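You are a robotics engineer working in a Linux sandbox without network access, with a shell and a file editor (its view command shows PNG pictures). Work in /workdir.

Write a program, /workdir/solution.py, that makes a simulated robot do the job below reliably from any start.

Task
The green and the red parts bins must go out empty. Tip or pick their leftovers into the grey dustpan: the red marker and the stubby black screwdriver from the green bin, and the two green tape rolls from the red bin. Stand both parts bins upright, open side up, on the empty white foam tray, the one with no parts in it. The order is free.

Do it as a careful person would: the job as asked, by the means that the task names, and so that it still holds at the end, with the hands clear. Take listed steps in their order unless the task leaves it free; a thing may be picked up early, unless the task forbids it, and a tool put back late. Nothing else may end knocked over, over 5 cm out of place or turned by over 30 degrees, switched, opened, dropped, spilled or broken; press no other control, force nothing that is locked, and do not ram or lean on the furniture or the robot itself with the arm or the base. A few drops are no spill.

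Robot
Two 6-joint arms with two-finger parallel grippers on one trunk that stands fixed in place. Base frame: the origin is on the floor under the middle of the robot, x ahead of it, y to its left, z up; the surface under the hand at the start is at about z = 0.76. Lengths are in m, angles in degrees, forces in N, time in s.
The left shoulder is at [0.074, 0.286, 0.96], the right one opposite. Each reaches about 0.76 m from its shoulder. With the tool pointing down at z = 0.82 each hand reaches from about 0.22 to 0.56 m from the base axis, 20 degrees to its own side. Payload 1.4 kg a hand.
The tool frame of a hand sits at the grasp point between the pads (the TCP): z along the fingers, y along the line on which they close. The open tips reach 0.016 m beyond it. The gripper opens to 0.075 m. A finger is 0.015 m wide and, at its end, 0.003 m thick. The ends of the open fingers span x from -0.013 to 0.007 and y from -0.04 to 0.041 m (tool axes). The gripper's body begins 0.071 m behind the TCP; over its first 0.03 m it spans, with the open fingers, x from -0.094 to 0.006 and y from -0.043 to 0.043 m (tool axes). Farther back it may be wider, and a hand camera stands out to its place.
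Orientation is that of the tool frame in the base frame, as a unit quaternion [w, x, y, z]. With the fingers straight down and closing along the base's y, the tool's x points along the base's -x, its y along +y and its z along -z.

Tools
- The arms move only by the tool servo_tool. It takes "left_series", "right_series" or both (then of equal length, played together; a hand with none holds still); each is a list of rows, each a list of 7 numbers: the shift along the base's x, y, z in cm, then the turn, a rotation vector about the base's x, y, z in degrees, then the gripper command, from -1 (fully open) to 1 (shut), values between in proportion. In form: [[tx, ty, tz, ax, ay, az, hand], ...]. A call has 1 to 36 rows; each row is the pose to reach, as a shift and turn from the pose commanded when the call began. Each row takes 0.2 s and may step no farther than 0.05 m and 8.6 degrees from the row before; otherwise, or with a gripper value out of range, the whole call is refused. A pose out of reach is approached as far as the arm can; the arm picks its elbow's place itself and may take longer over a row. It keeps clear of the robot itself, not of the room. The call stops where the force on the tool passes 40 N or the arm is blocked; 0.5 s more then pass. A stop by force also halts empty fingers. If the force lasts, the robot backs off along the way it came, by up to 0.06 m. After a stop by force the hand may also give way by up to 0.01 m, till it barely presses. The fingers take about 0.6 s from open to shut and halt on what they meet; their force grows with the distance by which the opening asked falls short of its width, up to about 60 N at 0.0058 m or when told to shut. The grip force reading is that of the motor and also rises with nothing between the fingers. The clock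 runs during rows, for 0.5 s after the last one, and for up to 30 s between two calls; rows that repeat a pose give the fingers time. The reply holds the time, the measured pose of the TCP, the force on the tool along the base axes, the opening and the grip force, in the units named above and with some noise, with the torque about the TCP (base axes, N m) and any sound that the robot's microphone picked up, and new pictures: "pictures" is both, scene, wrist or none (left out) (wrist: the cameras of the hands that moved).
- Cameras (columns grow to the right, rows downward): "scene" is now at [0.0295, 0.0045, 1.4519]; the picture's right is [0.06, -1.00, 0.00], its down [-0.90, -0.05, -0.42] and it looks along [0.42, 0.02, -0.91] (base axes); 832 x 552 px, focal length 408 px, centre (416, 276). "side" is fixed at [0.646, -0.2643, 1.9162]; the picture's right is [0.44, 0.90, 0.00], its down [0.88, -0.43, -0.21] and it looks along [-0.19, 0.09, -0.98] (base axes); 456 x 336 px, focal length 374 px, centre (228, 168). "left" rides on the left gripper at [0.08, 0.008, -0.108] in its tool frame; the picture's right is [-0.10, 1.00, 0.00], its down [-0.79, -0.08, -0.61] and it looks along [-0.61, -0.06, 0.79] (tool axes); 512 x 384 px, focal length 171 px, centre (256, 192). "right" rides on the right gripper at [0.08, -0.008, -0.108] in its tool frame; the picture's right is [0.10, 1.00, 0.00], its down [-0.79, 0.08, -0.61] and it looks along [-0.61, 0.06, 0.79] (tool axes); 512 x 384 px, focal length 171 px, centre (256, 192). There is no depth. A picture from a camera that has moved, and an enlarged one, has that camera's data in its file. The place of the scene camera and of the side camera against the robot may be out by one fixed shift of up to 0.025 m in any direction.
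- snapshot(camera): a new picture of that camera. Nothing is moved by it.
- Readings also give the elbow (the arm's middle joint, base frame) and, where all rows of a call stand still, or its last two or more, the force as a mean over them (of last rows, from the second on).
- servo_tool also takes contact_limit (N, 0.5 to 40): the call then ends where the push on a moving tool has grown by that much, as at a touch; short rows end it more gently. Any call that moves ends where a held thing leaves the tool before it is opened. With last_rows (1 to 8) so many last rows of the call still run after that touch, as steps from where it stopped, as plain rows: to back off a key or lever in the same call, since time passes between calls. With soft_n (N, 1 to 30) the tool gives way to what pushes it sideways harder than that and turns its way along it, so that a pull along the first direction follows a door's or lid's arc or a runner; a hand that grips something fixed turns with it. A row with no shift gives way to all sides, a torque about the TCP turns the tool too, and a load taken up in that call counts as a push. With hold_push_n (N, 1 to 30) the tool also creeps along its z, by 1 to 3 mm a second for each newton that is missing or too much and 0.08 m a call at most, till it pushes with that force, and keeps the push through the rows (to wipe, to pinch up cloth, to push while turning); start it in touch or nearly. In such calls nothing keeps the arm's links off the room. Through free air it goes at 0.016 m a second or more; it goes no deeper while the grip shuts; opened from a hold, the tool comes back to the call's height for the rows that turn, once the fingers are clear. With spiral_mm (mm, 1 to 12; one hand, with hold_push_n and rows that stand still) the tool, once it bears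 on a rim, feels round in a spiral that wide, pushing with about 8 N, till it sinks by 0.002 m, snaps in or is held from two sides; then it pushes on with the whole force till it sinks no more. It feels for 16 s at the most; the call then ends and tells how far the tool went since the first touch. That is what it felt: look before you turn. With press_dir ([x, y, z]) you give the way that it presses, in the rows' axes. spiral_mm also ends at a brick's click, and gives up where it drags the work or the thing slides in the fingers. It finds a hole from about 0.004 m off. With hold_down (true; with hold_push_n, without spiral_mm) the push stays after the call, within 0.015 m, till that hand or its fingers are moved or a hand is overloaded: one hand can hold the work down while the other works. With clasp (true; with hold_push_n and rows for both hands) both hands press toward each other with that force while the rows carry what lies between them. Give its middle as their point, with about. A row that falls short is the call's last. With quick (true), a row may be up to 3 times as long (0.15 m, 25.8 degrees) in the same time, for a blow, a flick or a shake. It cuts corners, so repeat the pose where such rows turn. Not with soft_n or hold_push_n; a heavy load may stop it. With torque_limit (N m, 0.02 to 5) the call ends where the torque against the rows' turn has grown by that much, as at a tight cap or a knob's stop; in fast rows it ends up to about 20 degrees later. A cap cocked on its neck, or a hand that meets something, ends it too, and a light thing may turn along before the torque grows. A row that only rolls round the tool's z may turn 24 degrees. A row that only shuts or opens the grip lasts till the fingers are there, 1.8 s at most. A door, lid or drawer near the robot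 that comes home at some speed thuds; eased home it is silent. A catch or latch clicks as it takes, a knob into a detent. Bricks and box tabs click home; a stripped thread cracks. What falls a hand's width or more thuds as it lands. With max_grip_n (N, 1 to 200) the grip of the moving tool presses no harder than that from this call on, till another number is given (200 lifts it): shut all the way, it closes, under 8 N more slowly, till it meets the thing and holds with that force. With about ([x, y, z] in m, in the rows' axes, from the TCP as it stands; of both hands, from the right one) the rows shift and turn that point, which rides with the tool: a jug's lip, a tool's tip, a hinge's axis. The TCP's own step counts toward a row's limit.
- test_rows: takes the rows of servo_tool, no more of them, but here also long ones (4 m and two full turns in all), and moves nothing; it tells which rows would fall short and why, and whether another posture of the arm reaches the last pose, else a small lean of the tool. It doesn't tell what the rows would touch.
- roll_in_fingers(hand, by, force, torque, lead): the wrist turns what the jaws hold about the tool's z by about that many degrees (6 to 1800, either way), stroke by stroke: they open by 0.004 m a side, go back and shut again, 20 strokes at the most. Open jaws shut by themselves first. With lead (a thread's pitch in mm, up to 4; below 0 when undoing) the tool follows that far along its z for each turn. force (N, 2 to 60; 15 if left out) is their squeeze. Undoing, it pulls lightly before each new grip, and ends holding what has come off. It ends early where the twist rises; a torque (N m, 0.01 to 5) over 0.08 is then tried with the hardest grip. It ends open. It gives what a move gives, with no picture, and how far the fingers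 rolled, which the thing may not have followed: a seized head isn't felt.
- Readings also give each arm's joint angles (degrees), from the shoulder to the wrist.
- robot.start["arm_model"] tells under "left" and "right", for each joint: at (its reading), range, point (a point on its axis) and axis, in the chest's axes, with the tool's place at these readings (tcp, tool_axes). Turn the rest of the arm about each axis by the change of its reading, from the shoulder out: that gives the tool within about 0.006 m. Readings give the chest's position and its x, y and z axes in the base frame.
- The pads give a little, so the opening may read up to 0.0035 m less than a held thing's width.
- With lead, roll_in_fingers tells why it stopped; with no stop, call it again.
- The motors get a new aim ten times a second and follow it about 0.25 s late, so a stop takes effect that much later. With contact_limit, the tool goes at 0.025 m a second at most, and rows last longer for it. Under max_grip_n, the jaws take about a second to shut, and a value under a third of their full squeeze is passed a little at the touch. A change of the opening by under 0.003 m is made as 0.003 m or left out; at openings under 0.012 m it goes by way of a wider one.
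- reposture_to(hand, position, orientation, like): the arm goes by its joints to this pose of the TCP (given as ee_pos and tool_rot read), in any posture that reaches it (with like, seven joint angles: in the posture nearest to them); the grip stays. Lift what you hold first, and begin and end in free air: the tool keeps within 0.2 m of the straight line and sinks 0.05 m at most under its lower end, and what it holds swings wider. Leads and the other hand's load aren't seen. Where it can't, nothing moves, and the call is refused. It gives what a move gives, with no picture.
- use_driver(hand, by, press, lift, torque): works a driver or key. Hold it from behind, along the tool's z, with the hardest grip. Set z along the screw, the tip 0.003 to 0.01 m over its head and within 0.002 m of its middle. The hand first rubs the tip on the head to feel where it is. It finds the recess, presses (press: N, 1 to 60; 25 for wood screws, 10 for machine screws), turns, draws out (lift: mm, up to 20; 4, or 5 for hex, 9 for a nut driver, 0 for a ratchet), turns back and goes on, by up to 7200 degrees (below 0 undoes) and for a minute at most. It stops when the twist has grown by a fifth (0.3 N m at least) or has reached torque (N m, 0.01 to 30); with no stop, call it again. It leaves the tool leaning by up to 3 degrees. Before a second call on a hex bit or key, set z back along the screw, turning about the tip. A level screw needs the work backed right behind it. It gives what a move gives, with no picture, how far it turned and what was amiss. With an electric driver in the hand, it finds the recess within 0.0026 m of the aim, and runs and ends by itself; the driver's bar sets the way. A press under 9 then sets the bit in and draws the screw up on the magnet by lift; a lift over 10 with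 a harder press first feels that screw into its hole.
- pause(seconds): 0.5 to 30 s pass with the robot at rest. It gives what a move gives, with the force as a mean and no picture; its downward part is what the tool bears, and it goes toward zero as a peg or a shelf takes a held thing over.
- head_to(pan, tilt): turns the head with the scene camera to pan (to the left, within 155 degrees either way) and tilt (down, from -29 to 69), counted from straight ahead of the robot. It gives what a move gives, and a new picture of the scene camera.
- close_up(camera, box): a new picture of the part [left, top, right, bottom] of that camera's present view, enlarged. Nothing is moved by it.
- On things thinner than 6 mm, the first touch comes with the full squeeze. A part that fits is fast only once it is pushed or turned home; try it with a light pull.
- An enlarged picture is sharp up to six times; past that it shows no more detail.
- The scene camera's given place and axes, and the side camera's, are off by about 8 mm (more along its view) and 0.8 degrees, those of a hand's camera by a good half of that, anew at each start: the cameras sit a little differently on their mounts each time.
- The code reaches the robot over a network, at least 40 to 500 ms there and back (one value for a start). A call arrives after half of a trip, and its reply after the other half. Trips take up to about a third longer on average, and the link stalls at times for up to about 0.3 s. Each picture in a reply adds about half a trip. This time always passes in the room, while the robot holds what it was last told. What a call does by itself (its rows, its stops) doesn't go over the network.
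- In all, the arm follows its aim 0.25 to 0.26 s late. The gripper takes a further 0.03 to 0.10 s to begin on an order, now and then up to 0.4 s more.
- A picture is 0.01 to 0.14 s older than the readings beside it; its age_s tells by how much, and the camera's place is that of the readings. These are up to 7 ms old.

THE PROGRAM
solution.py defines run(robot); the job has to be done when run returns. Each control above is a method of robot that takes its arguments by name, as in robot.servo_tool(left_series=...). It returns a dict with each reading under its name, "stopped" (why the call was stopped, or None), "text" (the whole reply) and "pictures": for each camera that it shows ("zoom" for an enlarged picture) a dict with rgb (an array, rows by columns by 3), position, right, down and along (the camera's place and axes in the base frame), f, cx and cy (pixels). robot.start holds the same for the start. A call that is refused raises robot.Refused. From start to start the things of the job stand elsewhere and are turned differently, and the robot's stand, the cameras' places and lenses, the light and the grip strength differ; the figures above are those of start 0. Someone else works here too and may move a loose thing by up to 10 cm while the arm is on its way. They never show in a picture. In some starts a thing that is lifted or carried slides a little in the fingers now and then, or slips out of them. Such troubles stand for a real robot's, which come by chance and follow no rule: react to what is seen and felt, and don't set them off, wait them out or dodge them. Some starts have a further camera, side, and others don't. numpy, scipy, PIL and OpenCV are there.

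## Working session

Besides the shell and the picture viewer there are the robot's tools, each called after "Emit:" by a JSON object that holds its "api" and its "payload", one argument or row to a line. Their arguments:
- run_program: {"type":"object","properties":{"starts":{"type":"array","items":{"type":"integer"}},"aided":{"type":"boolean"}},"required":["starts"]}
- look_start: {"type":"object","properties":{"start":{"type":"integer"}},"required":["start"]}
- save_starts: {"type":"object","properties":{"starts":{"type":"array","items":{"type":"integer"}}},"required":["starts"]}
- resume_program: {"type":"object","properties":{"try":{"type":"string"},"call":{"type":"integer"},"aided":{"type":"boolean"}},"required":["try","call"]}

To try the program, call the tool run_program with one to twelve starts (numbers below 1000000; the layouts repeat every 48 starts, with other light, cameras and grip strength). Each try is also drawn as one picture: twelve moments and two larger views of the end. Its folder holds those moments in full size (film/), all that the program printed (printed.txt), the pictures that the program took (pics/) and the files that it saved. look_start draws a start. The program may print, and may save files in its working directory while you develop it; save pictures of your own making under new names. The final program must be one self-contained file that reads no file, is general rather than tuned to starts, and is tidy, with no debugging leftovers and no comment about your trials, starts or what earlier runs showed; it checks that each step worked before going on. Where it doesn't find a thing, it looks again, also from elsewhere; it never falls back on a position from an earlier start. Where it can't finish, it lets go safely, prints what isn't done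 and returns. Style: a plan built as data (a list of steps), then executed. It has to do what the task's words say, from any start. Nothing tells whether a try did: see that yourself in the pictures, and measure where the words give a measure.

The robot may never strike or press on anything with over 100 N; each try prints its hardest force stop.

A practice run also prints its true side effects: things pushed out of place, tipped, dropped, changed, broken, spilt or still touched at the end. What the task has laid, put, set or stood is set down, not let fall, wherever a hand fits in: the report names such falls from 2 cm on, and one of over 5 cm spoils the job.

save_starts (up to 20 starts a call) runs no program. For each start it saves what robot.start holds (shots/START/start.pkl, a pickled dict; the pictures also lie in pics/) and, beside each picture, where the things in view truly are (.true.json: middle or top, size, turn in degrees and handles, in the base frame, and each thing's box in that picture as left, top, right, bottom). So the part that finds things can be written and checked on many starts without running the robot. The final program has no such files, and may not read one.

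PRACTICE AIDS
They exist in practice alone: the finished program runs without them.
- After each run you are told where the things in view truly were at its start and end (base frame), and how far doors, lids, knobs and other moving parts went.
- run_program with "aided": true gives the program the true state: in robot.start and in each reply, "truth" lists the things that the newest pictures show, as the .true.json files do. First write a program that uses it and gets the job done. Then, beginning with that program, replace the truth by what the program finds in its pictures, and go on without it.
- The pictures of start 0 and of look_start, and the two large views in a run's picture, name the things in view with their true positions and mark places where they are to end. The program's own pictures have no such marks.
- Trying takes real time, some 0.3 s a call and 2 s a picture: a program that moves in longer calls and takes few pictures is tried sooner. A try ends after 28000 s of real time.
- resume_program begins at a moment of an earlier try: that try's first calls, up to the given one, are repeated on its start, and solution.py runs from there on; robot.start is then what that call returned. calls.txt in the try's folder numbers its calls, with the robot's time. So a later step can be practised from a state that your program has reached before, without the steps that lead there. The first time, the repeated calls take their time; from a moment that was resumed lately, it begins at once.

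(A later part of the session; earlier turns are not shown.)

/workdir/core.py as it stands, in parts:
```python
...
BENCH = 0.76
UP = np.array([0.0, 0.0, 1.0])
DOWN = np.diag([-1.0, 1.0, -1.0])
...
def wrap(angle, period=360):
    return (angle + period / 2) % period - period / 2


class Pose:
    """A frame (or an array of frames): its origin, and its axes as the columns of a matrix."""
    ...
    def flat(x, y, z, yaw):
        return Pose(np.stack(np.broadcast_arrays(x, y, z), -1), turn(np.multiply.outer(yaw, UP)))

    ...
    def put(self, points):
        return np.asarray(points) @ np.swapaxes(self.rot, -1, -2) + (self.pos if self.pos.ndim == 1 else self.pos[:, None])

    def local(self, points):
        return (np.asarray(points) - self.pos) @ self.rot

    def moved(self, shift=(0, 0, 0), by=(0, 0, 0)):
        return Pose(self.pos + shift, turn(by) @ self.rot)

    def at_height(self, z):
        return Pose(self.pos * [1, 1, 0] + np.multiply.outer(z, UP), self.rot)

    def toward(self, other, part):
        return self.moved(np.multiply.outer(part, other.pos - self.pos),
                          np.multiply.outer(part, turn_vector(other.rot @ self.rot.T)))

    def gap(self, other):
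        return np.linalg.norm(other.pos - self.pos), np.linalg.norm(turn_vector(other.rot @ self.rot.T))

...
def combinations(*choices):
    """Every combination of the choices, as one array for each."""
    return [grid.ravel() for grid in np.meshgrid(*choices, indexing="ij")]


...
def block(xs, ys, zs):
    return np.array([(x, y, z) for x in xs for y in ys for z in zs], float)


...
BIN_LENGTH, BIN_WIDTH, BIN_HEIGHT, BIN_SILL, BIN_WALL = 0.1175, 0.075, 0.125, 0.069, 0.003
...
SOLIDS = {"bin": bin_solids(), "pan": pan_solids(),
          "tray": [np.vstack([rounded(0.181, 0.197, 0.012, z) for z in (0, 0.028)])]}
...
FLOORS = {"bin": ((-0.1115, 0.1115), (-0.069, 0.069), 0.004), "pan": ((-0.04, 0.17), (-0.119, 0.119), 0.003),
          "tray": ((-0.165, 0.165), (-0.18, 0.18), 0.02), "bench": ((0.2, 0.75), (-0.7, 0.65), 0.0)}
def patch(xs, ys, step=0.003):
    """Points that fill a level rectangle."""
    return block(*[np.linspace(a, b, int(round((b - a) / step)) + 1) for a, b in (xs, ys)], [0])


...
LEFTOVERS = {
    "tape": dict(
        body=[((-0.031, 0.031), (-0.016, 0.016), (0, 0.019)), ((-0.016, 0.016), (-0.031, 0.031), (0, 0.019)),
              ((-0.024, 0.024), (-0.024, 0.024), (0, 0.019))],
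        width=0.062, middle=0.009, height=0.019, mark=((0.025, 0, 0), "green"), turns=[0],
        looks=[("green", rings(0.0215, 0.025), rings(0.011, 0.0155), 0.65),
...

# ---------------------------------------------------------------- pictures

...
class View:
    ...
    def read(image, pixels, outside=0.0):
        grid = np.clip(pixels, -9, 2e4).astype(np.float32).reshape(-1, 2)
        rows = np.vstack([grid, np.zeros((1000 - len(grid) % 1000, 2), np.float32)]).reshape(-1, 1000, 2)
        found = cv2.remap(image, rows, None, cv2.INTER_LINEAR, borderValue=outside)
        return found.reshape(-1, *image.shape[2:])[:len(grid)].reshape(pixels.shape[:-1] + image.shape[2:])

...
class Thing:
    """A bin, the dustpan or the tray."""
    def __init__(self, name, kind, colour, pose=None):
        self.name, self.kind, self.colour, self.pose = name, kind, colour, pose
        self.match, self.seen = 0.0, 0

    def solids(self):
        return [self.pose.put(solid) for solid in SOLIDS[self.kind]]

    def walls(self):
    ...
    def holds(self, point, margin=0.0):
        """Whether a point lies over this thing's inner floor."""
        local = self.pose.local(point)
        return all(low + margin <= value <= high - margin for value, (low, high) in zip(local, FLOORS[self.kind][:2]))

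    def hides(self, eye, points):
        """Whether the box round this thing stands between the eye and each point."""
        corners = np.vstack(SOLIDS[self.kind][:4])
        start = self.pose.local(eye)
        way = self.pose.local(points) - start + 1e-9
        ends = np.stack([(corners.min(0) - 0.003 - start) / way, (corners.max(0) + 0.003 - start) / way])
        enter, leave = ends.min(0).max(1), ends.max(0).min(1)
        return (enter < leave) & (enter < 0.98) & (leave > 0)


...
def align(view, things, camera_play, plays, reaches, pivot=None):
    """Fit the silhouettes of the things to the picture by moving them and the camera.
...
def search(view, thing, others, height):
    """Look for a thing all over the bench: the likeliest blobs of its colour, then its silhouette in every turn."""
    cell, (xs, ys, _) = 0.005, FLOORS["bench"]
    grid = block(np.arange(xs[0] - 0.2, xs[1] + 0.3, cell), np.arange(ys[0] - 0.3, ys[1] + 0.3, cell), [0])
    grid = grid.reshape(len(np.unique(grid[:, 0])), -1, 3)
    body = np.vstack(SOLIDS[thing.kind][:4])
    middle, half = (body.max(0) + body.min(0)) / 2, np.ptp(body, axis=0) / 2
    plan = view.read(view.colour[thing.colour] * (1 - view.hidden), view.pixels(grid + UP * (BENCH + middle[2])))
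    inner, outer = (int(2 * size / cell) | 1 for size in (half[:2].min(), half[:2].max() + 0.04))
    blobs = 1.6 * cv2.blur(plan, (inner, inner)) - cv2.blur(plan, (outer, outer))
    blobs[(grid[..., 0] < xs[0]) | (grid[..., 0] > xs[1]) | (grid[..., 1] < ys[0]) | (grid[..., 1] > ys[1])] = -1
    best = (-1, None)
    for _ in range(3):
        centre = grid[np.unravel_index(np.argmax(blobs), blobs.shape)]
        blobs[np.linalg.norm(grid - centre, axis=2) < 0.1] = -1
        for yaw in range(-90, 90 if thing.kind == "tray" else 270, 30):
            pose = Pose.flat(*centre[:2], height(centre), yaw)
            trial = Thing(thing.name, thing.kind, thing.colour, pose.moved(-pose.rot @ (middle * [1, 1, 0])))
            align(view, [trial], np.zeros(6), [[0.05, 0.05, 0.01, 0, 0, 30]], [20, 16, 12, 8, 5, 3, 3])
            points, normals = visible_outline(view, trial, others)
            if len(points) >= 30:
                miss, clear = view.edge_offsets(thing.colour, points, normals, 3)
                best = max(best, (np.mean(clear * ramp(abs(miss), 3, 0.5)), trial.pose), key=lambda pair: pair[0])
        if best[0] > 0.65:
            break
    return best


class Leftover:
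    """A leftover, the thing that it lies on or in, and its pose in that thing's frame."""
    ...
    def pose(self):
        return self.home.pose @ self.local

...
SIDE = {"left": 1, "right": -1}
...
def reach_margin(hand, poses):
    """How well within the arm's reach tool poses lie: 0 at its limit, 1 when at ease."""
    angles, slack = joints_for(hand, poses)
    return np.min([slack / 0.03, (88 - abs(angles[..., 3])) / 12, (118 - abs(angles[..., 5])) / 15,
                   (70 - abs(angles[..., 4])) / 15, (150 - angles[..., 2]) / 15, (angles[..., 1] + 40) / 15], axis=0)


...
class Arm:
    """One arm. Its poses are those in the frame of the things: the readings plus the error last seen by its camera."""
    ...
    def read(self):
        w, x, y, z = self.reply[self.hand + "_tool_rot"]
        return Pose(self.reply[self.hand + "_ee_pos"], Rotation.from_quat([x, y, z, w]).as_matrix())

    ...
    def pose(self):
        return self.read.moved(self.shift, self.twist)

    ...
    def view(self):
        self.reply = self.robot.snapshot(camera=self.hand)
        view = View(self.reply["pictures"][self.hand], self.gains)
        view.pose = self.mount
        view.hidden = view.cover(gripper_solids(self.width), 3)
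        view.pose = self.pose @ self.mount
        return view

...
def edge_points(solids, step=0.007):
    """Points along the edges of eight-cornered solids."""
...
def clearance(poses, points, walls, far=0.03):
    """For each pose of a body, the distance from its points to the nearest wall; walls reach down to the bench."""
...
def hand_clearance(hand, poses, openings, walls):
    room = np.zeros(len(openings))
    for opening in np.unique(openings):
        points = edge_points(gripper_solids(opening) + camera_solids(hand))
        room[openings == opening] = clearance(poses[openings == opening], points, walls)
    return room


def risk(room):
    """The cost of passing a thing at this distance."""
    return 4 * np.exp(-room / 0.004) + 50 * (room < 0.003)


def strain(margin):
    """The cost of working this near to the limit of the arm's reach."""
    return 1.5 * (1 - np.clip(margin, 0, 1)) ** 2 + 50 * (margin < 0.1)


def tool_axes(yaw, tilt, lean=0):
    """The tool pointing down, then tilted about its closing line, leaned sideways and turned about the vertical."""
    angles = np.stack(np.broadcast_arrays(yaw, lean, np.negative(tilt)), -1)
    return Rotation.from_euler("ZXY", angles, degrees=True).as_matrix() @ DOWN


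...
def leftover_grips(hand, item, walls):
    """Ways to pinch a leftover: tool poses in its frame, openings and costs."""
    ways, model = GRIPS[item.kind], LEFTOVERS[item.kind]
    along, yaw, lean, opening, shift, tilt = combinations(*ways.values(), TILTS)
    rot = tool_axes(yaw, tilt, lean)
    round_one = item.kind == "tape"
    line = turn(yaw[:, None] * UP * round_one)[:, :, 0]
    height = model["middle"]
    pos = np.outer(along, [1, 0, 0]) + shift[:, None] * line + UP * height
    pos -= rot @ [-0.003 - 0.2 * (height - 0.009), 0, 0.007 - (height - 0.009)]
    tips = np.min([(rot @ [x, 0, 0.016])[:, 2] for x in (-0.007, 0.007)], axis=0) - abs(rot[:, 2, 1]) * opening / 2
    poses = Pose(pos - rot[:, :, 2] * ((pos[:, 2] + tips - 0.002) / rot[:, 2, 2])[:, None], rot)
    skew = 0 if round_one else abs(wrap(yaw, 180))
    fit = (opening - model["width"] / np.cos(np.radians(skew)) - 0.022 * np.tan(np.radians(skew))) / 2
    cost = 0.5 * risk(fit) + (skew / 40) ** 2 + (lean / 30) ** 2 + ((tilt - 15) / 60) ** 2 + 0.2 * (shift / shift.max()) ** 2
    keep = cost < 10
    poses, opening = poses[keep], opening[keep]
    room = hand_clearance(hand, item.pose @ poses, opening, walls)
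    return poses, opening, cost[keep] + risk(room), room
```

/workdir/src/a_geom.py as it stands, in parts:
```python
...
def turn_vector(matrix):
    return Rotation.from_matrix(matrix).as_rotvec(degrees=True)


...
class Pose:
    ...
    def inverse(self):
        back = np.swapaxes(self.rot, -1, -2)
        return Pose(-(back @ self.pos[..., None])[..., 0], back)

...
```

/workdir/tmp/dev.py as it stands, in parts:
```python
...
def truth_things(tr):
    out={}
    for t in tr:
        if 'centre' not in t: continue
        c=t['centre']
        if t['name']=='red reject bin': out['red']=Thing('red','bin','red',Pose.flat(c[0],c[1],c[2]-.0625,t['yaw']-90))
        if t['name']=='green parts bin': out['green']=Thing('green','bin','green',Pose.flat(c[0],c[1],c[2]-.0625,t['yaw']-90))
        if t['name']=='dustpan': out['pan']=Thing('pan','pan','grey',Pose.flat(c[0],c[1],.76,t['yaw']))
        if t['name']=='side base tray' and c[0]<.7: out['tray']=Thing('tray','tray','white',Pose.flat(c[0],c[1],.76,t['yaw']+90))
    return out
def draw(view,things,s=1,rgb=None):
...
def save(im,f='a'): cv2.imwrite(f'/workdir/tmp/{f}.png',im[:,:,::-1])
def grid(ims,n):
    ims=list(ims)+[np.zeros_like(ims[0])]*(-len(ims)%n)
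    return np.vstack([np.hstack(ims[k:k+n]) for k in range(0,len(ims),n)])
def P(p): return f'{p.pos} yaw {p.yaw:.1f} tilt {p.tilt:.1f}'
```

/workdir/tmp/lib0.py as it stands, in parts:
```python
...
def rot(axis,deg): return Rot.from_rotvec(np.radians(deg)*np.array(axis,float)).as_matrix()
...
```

```bash
cd /workdir && python3 - <<'E'
s=open('src/d_plan.py').read()
s=s.replace("return poses, opening, cost[keep] + risk(room), room","return poses, opening, cost[keep] + risk(room)")
s+='''

def hover(poses, top=BENCH + BIN_HEIGHT):
    """Tool poses raised till the fingertips pass over a height."""
    return poses.at_height(np.maximum(poses.pos[..., 2], top + 0.04))


def reach_cost(arm, poses):
    return strain(np.minimum(arm.margin(poses), arm.margin(hover(poses))))


def plan_pick(arm, item, walls, near=None):
    """The best way to pinch a leftover: cost, tool pose in the leftover's frame, opening."""
    grips, openings, cost = leftover_grips(arm.hand, item, walls)
    poses = item.pose @ grips
    cost = cost + reach_cost(arm, poses)
    bias = 0 if near is None else 1.5 * np.linalg.norm(poses.rot - near.rot, axis=(1, 2))
    best = np.argmin(cost + bias)
    return cost[best], grips[best], openings[best]


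def plan_drop(arm, kind, grip, opening, pan, walls):
    """The best place for a leftover in the dustpan, filling it from one side: cost, pose in the pan's frame."""
    x, y, yaw = combinations(np.arange(0.005, 0.086, 0.01), np.arange(-0.09, 0.091, 0.01), np.arange(0, 360, 15))
    spots = Pose.flat(x, y, FLOORS["pan"][2], yaw)
    cost = reach_cost(arm, pan.pose @ spots @ grip) + 8 * (0.09 - y * SIDE[arm.hand])
    cost += 3 * x if kind == "tape" else ((x - 0.04) / 0.04) ** 2 + np.sin(np.radians(yaw)) ** 2
    spots, cost = spots[cost < 10], cost[cost < 10]
    if len(cost) == 0:
        return np.inf, None
    body = edge_points([block(*box) for box in LEFTOVERS[kind]["body"]])
    cost += 2 * risk(clearance(pan.pose @ spots, body, walls))
    cost += 2 * risk(hand_clearance(arm.hand, pan.pose @ spots @ grip, np.full(len(cost), opening), walls))
    return cost.min(), spots[np.argmin(cost)]


def bin_grips():
    """Ways to take a bin by a side wall: tool poses in its frame, openings and costs."""
    side, along, yaw, tilt, opening = combinations([1, -1], np.arange(-0.06, 0.061, 0.02), [0, 180],
                                                   [10, 18, 25, 30, 35], [0.018, 0.03])
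    poses = Pose(np.c_[along, side * (BIN_WIDTH - 0.002), 0 * along + BIN_HEIGHT - 0.02], tool_axes(yaw, tilt))
    return poses, opening, 0.5 * risk((opening - BIN_WALL) / 2) + (along / 0.07) ** 2 + ((tilt - 20) / 40) ** 2


BIN_GRIPS, RELEASE = bin_grips(), 0.016
FOOTPRINT = np.vstack([edge_points([block([-BIN_LENGTH, BIN_LENGTH], [-BIN_WIDTH, BIN_WIDTH], [0, 0])]),
                       patch((-0.09, 0.09), (-0.045, 0.045), 0.03)])


def carry_way(start, goal, others):
    """A bin's poses from above its start to above its goal: along the bench, or just over what is in the way."""
    way = start.toward(goal, np.linspace(0, 1, int(start.gap(goal)[0] / 0.02) + 4)).at_height(BENCH)
    heights = np.full(len(way.pos), BENCH + 0.003)
    for other in others:
        room = clearance(way, FOOTPRINT, [(other.pose, other.box)])
        over = other.pose.pos[2] + other.box[2][1] + 0.02
        heights = np.maximum(heights, over * (room <= min(0.012, 0.7 * room[0], 0.7 * room[-1] or 1)))
    heights = np.maximum.accumulate(heights[::-1])[::-1]
    for k in range(1, len(heights)):
        heights[k] = max(heights[k], heights[k - 1] - 0.02)
    return way.at_height(heights)


def plan_carry(arms, start, goal, others):
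    """The best way to move a bin: cost, arm, tool pose in the bin's frame, opening."""
    way, walls = carry_way(start, goal, others), [wall for other in others for wall in other.walls()]
    highest = np.flatnonzero(way.pos[:, 2] == way.pos[0, 2])[-1]
    stations = [start, start.moved(UP * 0.06), way[0], way[highest], way[-1], goal.moved(UP * 0.06), goal]
    best = (np.inf, None, None, None)
    for arm in arms:
        grips, openings, cost = BIN_GRIPS
        cost = cost + strain(np.min([arm.margin(station @ grips) for station in stations], axis=0))
        keep = np.argsort(cost)[:60]
        keep = keep[cost[keep] < 10]
        if len(keep):
            grips, openings = grips[keep], openings[keep]
            cost = cost[keep] + risk(hand_clearance(arm.hand, start @ grips, openings, walls))
            cost += risk(hand_clearance(arm.hand, goal @ grips, np.full(len(keep), RELEASE), walls))
            k = np.argmin(cost)
            best = min(best, (cost[k] + 8 * (way.pos[0, 2] - BENCH), arm, grips[k], openings[k]), key=lambda plan: plan[0])
    return best


def cheapest(goals, costs, more, tries=40):
    """The goal with the least cost, of which a part is known for all and the rest is worked out one by one."""
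    best = (np.inf, None)
    for k in np.argsort(costs)[:tries]:
        if costs[k] < min(best[0], 50):
            best = min(best, (costs[k] + more(goals[k]), goals[k]), key=lambda pair: pair[0])
    return best


def tray_slots(start, tray, others, side):
    """Places for a bin on the tray, the first one at the far side, and their costs."""
    x, y, yaw = combinations([-0.028, -0.014, 0], np.arange(-0.102, 0.103, 0.004), [0, 180])
    slots = tray.pose @ Pose.flat(x, y, FLOORS["tray"][2], yaw)
    bins = [other for other in others if other.kind == "bin"]
    cost = risk(clearance(slots, FOOTPRINT, [(other.pose, other.box) for other in bins]))
    cost += 2 * risk(clearance(slots, FOOTPRINT * 0.97, tray.walls())) + (wrap(slots.yaw - start.yaw) / 100) ** 2
    if not any(tray.holds(other.pose.pos) for other in bins):
        cost += 60 * np.maximum(side * (slots.pos[:, 1] - tray.pose.pos[1]) + 0.094, 0)
    return slots, cost


def plan_stand(arms, start, tray, others, side, tries=40):
    return cheapest(*tray_slots(start, tray, others, side), lambda slot: plan_carry(arms, start, slot, others)[0], tries)


def plan_shift(arms, picker, parts_bin, items, tray, others, edge):
    """The best place on the bench for a bin, where it can be emptied and taken on from: cost, pose."""
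    start = parts_bin.pose
    x, y, yaw = combinations(edge + np.arange(0.095, 0.16, 0.015), np.arange(-0.1, 0.25, 0.01), np.arange(-60, 61, 7.5))
    spots = Pose.flat(x, y, BENCH, start.yaw + yaw)
    room = clearance(spots, FOOTPRINT, [(other.pose, other.box) for other in others])
    cost = 2 * risk(room - 0.004) + (yaw / 50) ** 2 + 2 * np.linalg.norm(spots.pos - start.pos, axis=1)
    cost += 20 * np.maximum(edge + 0.11 - x, 0)
    spots, cost = spots[cost < 10], cost[cost < 10]
    for item in items:
        grips, _, costs = leftover_grips(picker.hand, item, parts_bin.walls())
        cost += np.min([costs[k] + reach_cost(picker, spots @ item.local @ grips[k])
                        for k in np.argsort(costs)[:80]], axis=0)
    return cheapest(spots, cost, lambda spot: plan_carry(arms, start, spot, others)[0] +
                    plan_stand(arms, spot, tray, others, SIDE[picker.hand], 2)[0])
'''
open('src/d_plan.py','w').write(s)
s=open('src/b_view.py').read()
s=s.replace('''        self.match, self.seen = 0.0, 0

    def solids''','''        self.match, self.seen = 0.0, 0
        body = np.vstack(SOLIDS[kind][:4])
        self.box = np.c_[body.min(0), body.max(0)]

    def solids''')
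s=s.replace('''        corners = np.vstack(SOLIDS[self.kind][:4])
        start = self.pose.local(eye)''','''        start = self.pose.local(eye)''').replace("(corners.min(0) - 0.003 - start)","(self.box[:, 0] - 0.003 - start)").replace("(corners.max(0) + 0.003 - start)","(self.box[:, 1] + 0.003 - start)")
s=s.replace('''    body = np.vstack(SOLIDS[thing.kind][:4])
    middle, half = (body.max(0) + body.min(0)) / 2, np.ptp(body, axis=0) / 2
''','''    middle, half = thing.box.mean(1), np.ptp(thing.box, axis=1) / 2
''')
open('src/b_view.py','w').write(s)
E
cat src/[a-y]_*.py > core.py
cat > tmp/p2.py <<'E'
from dev import *
import time
NAMES={'insulating tape':'tape','marker pen':'marker','stubby screwdriver':'screwdriver'}
class FA:
    def __init__(s,h): s.hand=h
    def margin(s,p): return reach_margin(s.hand,p)
arms=[FA('left'),FA('right')]; L=arms[0]
def load(n):
    tr={}
    for f in glob.glob(f'/workdir/shots/{n}/pics/*.true.json'):
        j=json.load(open(f)); j=j['things'] if isinstance(j,dict) else j
        for t in j:
            c=t.get('centre',t.get('top'))
            if c: tr[(t['name'],round(c[0],2),round(c[1],2))]=t
    return list(tr.values())
def eul(p): 
    a=Rotation.from_matrix(p.rot@DOWN).as_euler('ZXY',degrees=True).round(); return f'y{a[0]:.0f}l{a[1]:.0f}t{-a[2]:.0f}'
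if __name__=='__main__':
  for n in map(int,sys.argv[1:]):
    tr=load(n); W=truth_things(tr); pan=W['pan']; t0=time.time()
    W['tray']=Thing('tray','tray','white',Pose.flat(pan.pose.pos[0]+.078,pan.pose.pos[1]-.732,.76,0)); tray=W['tray']; edge=tray.pose.pos[0]-.185
    sd=[t for t in tr if t['name']=='stubby screwdriver']
    sy=wrap(sd[0]['yaw']-W['green'].pose.yaw) if sd else 90
    items={'red':[Leftover('tape',W['red'],Pose.flat(u,0,.004,0),1,1) for u in(.05,-.05)],'green':[Leftover('marker',W['green'],Pose.flat(-.02,0,.004,0),1,1),Leftover('screwdriver',W['green'],Pose.flat(.065,0,.004,sy),1,1)]}
    out=f'{n} sd{sy:.0f}'; inpan=[]
    for b in('red','green'):
        B=W[b]; O=[t for t in W.values() if t is not B]; walls=lambda:[w for t in W.values() for w in t.walls()]
        here=[plan_pick(L,it,walls())[0] for it in items[b]]+[plan_stand(arms,B.pose,tray,O,1)[0]]
        out+=f'\n  {b} {B.pose.pos[:2]} {B.pose.yaw:.0f} here {np.round(here,1)}'
        if max(here[:2])>2.5 or here[2]>4.5:
            c,spot=plan_shift(arms,L,B,items[b],tray,O,edge)
            if spot is None: out+=' NO SPOT'; continue
            cc,arm,g,op=plan_carry(arms,B.pose,spot,O)
            out+=f' -> {spot.pos[:2]} {spot.yaw:.0f} by {arm.hand} {cc:.1f} h{carry_way(B.pose,spot,O).pos[0,2]-.76:.3f}'
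            B.pose=spot
        for it in items[b]:
            c,g,op=plan_pick(L,it,walls()); cd,sp=plan_drop(L,it.kind,g,min(.075,LEFTOVERS[it.kind]['width']+.014),pan,walls()+[w for i in inpan for w in i.walls()])
            inpan.append(Leftover(it.kind,pan,sp,1,1))
            out+=f' | {c:.1f} {eul(it.pose@g)} drop {cd:.1f} {sp.pos[:2]} {sp.yaw:.0f}'
        c,slot=plan_stand(arms,B.pose,tray,O,1)
        if slot is None: out+=' NO SLOT'; continue
        cc,arm,g,op=plan_carry(arms,B.pose,slot,O)
        out+=f' | stand {c:.1f} {tray.pose.local(slot.pos)[:2]} u{g.pos[0]:.2f} {eul(B.pose@g)} {op}'
        B.pose=slot
    print(out,f'{time.time()-t0:.1f}s')
E
cd tmp; python3 p2.py 0 1 2 3 4 5 6 7
```

```text
0 sd90
  red [0.4   0.019] -178 here [0.9 1.1 2.2] | 0.9 y2l0t15 drop 0.4 [0.055 0.06 ] 90 | 1.1 y2l0t30 drop 1.2 [ 0.045 -0.03 ] 75 | stand 2.2 [-0.028 -0.094] u0.04 y2l0t35 0.03
  green [ 0.365 -0.153] 0 here [ 1.8 52.3  0.5] -> [ 0.385 -0.01 ] -22 by right 0.1 h0.003 | 0.5 y-22l0t-0 drop 6.5 [ 0.085 -0.08 ] 15 | 1.1 y67l-10t5 drop 106.6 [0.025 0.02 ] 0 | stand 0.7 [0.    0.082] u0.00 y-22l-0t35 0.03 6.9s
1 sd90
  red [0.51 0.07] -180 here [ 0.9  1.1 56.1] -> [0.485 0.09 ] -180 by left 0.1 h0.003 | 0.9 y-0l0t15 drop 0.5 [0.035 0.04 ] -165 | 1.1 y-0l0t30 drop 1.3 [ 0.085 -0.03 ] 120 | stand 2.3 [-0.028 -0.094] u0.04 y-0l0t35 0.03
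  green [ 0.478 -0.101] 1 here [51.6 52.3  0.5] -> [0.47 0.07] -14 by right 0.1 h0.003 | 0.8 y-14l0t-0 drop 4.7 [ 0.035 -0.05 ] -45 | 1.1 y76l-20t0 drop 111.5 [0.085 0.06 ] 120 | stand 0.8 [-0.014  0.09 ] u0.00 y-14l0t25 0.03 8.1s
2 sd90
  red [0.51 0.07] -180 here [0.9 1.1 3.1] | 0.9 y-0l0t15 drop 0.5 [0.035 0.04 ] -165 | 1.1 y-0l0t30 drop 1.3 [ 0.085 -0.03 ] 120 | stand 3.1 [-0.028 -0.094] u0.04 y-0l0t35 0.018
  green [ 0.496 -0.105] -174 here [ 0.8 52.3  0.5] -> [0.485 0.01 ] -166 by right 0.1 h0.003 | 0.3 y14l0t25 drop 2.0 [ 0.055 -0.08 ] 165 | 1.0 y-76l-10t15 drop 109.9 [ 0.045 -0.07 ] 0 | stand 0.6 [-0.014  0.082] u0.00 y13l0t35 0.03 7.0s
3 sd90
  red [0.492 0.097] -1 here [1.1 0.9 2.3] | 1.1 y-1l0t25 drop 0.5 [0.055 0.06 ] 75 | 0.9 y-1l0t5 drop 1.2 [ 0.025 -0.03 ] -15 | stand 2.3 [-0.028 -0.094] u-0.04 y-1l0t35 0.03
  green [ 0.51 -0.12] -180 here [ 0.9 52.3  0.5] -> [0.485 0.01 ] -165 by right 0.1 h0.003 | 0.3 y15l0t25 drop 6.2 [ 0.085 -0.05 ] -120 | 1.0 y-75l-10t15 drop 109.6 [0.035 0.06 ] 0 | stand 0.6 [-0.014  0.082] u0.00 y15l0t35 0.03 6.7s
4 sd90
  red [0.509 0.077] 1 here [1.7 1.2 2.2] | 1.7 y1l0t25 drop 0.4 [0.055 0.06 ] 90 | 1.2 y1l0t5 drop 1.1 [ 0.055 -0.03 ] -90 | stand 2.2 [-0.028 -0.094] u-0.04 y1l0t35 0.03
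  green [ 0.46 -0.12] -180 here [ 0.6 52.3  0.5] -> [ 0.435 -0.   ] -172 by right 0.1 h0.003 | 0.1 y7l0t20 drop 6.0 [ 0.075 -0.09 ] 180 | 0.9 y-83l-10t10 drop 4.6 [0.025 0.02 ] 0 | stand 0.6 [-0.014  0.082] u0.00 y7l0t30 0.03 7.0s
5 sd90
  red [0.516 0.04 ] 176 here [0.9 1.8 2. ] | 0.9 y-4l0t15 drop 0.4 [0.055 0.06 ] -90 | 1.8 y-4l0t30 drop 1.2 [ 0.055 -0.03 ] 90 | stand 2.0 [-0.028 -0.094] u0.02 y-4l0t35 0.03
  green [ 0.441 -0.149] -8 here [51.6 52.3  0.5] -> [0.42 0.03] -16 by right 0.1 h0.003 | 0.5 y-16l0t-0 drop 6.5 [ 0.045 -0.08 ] 0 | 1.1 y74l-10t5 drop 5.3 [0.025 0.01 ] 0 | stand 0.8 [-0.014  0.09 ] u0.00 y-16l0t18 0.03 7.5s
6 sd90
  red [0.516 0.111] -171 here [ 0.9  1.1 56.8] -> [0.486 0.13 ] -178 by left 0.1 h0.003 | 0.9 y2l0t15 drop 0.5 [0.035 0.04 ] -165 | 1.1 y2l0t30 drop 1.3 [ 0.075 -0.04 ] 120 | stand 2.9 [-0.028 -0.094] u0.06 y2l0t35 0.03
  green [ 0.51 -0.07] -180 here [ 0.5 52.3  0.6] -> [0.486 0.06 ] -158 by right 0.2 h0.003 | 0.2 y22l0t20 drop 6.1 [ 0.045 -0.08 ] 165 | 0.9 y-68l-10t10 drop 109.9 [ 0.035 -0.07 ] 0 | stand 0.8 [-0.014  0.082] u0.02 y23l0t35 0.03 9.6s
7 sd90
  red [0.46 0.07] -180 here [0.9 1.1 2.3] | 0.9 y-0l0t15 drop 0.4 [0.055 0.06 ] -90 | 1.1 y-0l0t30 drop 1.2 [ 0.055 -0.03 ] 90 | stand 2.3 [-0.028 -0.094] u0.02 y-0l0t30 0.018
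  green [ 0.463 -0.118] 175 here [ 0.5 52.3  0.5] -> [ 0.435 -0.   ] -170 by right 0.1 h0.003 | 0.1 y10l0t20 drop 6.0 [ 0.075 -0.09 ] 180 | 0.8 y-80l-10t10 drop 4.6 [0.025 0.02 ] 0 | stand 0.6 [-0.014  0.082] u0.00 y10l0t30 0.03 8.0s
```

```bash
cd /workdir/tmp && cat > h1.py <<'E'
from dev import *
def q2R(q): return Rotation.from_quat([*q[1:],q[0]]).as_matrix()
L=pickle.load(open('../runs/005_start4/log.pkl','rb'))
s=pickle.load(open('../shots/4/start.pkl','rb'))
class Rb: start=s
arm=Arm(Rb,'right'); ims=[]
W=None
for i,x in enumerate(L):
    if 'truth' in x:
        T=truth_things(x['truth'])
        if W is None: W=T
    if 'right' in x.get('pictures',{}):
        Rb.snapshot=staticmethod(lambda camera:x); v=arm.view()
        g=[t for t in x.get('truth',[]) if t['name']=='green parts bin']
        print(i,x['right_width'],arm.read.pos,[(t['centre'],t['yaw'],t['tilt']) for t in g])
        if 'green' in T:
            b=T['green']; align(v,[b],np.zeros(6),[[.015]*3+[6]*3],[30,24,18,12,8,5,3,3,3]); print('    ',P(b.pose),b.pose.put([0,0,.0625]),b.match,b.seen,'grip',(b.pose.inverse()@arm.pose).pos,turn_vector((b.pose.inverse()@arm.pose).rot@DOWN))
            ims.append(draw(v,[b]))
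save(grid(ims[-9:],3))
E
python3 h1.py
```

```text
3 0.038 [ 0.461 -0.406  0.961] [([0.46, -0.12, 0.822], -90.0, 0)]
     [ 0.465 -0.116  0.761] yaw -178.7 tilt 2.9 [ 0.462 -0.117  0.823] 1.0 57 grip [0.001 0.286 0.206] [ -11.636   -8.352 -121.541]
5 0.038 [ 0.459 -0.19   0.961] [([0.46, -0.12, 0.822], -90.0, 0)]
     [ 0.461 -0.115  0.767] yaw -178.0 tilt 1.9 [ 0.459 -0.116  0.83 ] 0.959349593495935 123 grip [-0.001  0.073  0.194] [ 35.705  -0.427 175.766]
7 0.038 [ 0.462 -0.191  0.923] [([0.46, -0.12, 0.822], -90.0, 0)]
     [ 0.461 -0.115  0.766] yaw -178.1 tilt 1.5 [ 0.46  -0.116  0.829] 0.96 125 grip [-0.002  0.074  0.158] [ 38.438  -1.678 173.842]
8 0.038 [ 0.461 -0.193  0.864] [([0.46, -0.12, 0.822], -90.0, 0)]
     [ 0.458 -0.118  0.766] yaw -178.6 tilt 1.6 [ 0.456 -0.118  0.828] 0.9213483146067416 89 grip [-0.004  0.074  0.099] [ 36.717  -1.701 174.615]
9 0.0032 [ 0.461 -0.19   0.864] [([0.46, -0.122, 0.823], -90.0, 0)]
     [ 0.46  -0.119  0.766] yaw -178.8 tilt 1.9 [ 0.458 -0.12   0.828] 0.9690721649484536 97 grip [-0.002  0.069  0.099] [ 36.711  -1.334 175.169]
10 0.0029 [ 0.459 -0.19   0.872] [([0.459, -0.121, 0.827], -91.0, 3)]
     [ 0.459 -0.12   0.769] yaw 179.9 tilt 1.8 [ 0.458 -0.122  0.831] 0.8787878787878788 99 grip [-0.002  0.067  0.105] [ -36.189    1.845 -175.802]
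11 0.0029 [ 0.45  -0.199  0.911] [([0.448, -0.133, 0.862], -91.0, 7)]
     [ 0.448 -0.134  0.803] yaw 179.1 tilt 1.9 [ 0.45  -0.133  0.866] 0.8732394366197183 71 grip [0.    0.066 0.107] [ -35.826    2.537 -175.301]
12 0.0029 [ 0.465 -0.195  1.009] [([0.466, -0.127, 0.962], -92.0, 5)]
     [ 0.466 -0.127  0.903] yaw 179.2 tilt 2.0 [ 0.464 -0.127  0.965] 0.71 100 grip [-0.003  0.067  0.107] [ -36.62     2.084 -175.32 ]
14 0.0029 [ 0.39  -0.19   1.032] [([0.318, -0.166, 0.99], -21.0, 2)]
     [ 0.319 -0.163  0.927] yaw -110.9 tilt 3.9 [ 0.319 -0.167  0.989] 0.7014925373134329 67 grip [-0.007  0.074  0.106] [ -34.352   -2.054 -175.977]
16 0.0029 [ 0.447 -0.196  1.013] [([0.448, -0.131, 0.962], -92.0, 5)]
     [ 0.448 -0.13   0.903] yaw 179.8 tilt 1.6 [ 0.446 -0.129  0.966] 0.66 100 grip [-0.003  0.067  0.11 ] [ -35.441    1.8   -175.983]
17 0.0029 [ 0.458 -0.192  0.875] [([0.458, -0.125, 0.827], -91.0, 3)]
     [ 0.458 -0.123  0.768] yaw 179.3 tilt 2.3 [ 0.456 -0.125  0.831] 0.8613861386138614 101 grip [-0.005  0.066  0.108] [ -36.55     1.653 -175.437]
18 0.0378 [ 0.464 -0.189  0.875] [([0.458, -0.129, 0.822], -91.0, 0)]
     [ 0.457 -0.126  0.767] yaw -177.9 tilt 1.1 [ 0.456 -0.127  0.829] 0.8902439024390244 82 grip [-0.007  0.062  0.109] [ 40.387  -0.178 173.392]
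19 0.0378 [ 0.469 -0.186  0.962] [([0.458, -0.129, 0.822], -91.0, 0)]
     [ 0.46  -0.126  0.77 ] yaw -176.9 tilt 1.0 [ 0.461 -0.127  0.833] 0.9175257731958762 97 grip [-0.004  0.057  0.192] [ 41.452  -0.565 171.911]
```

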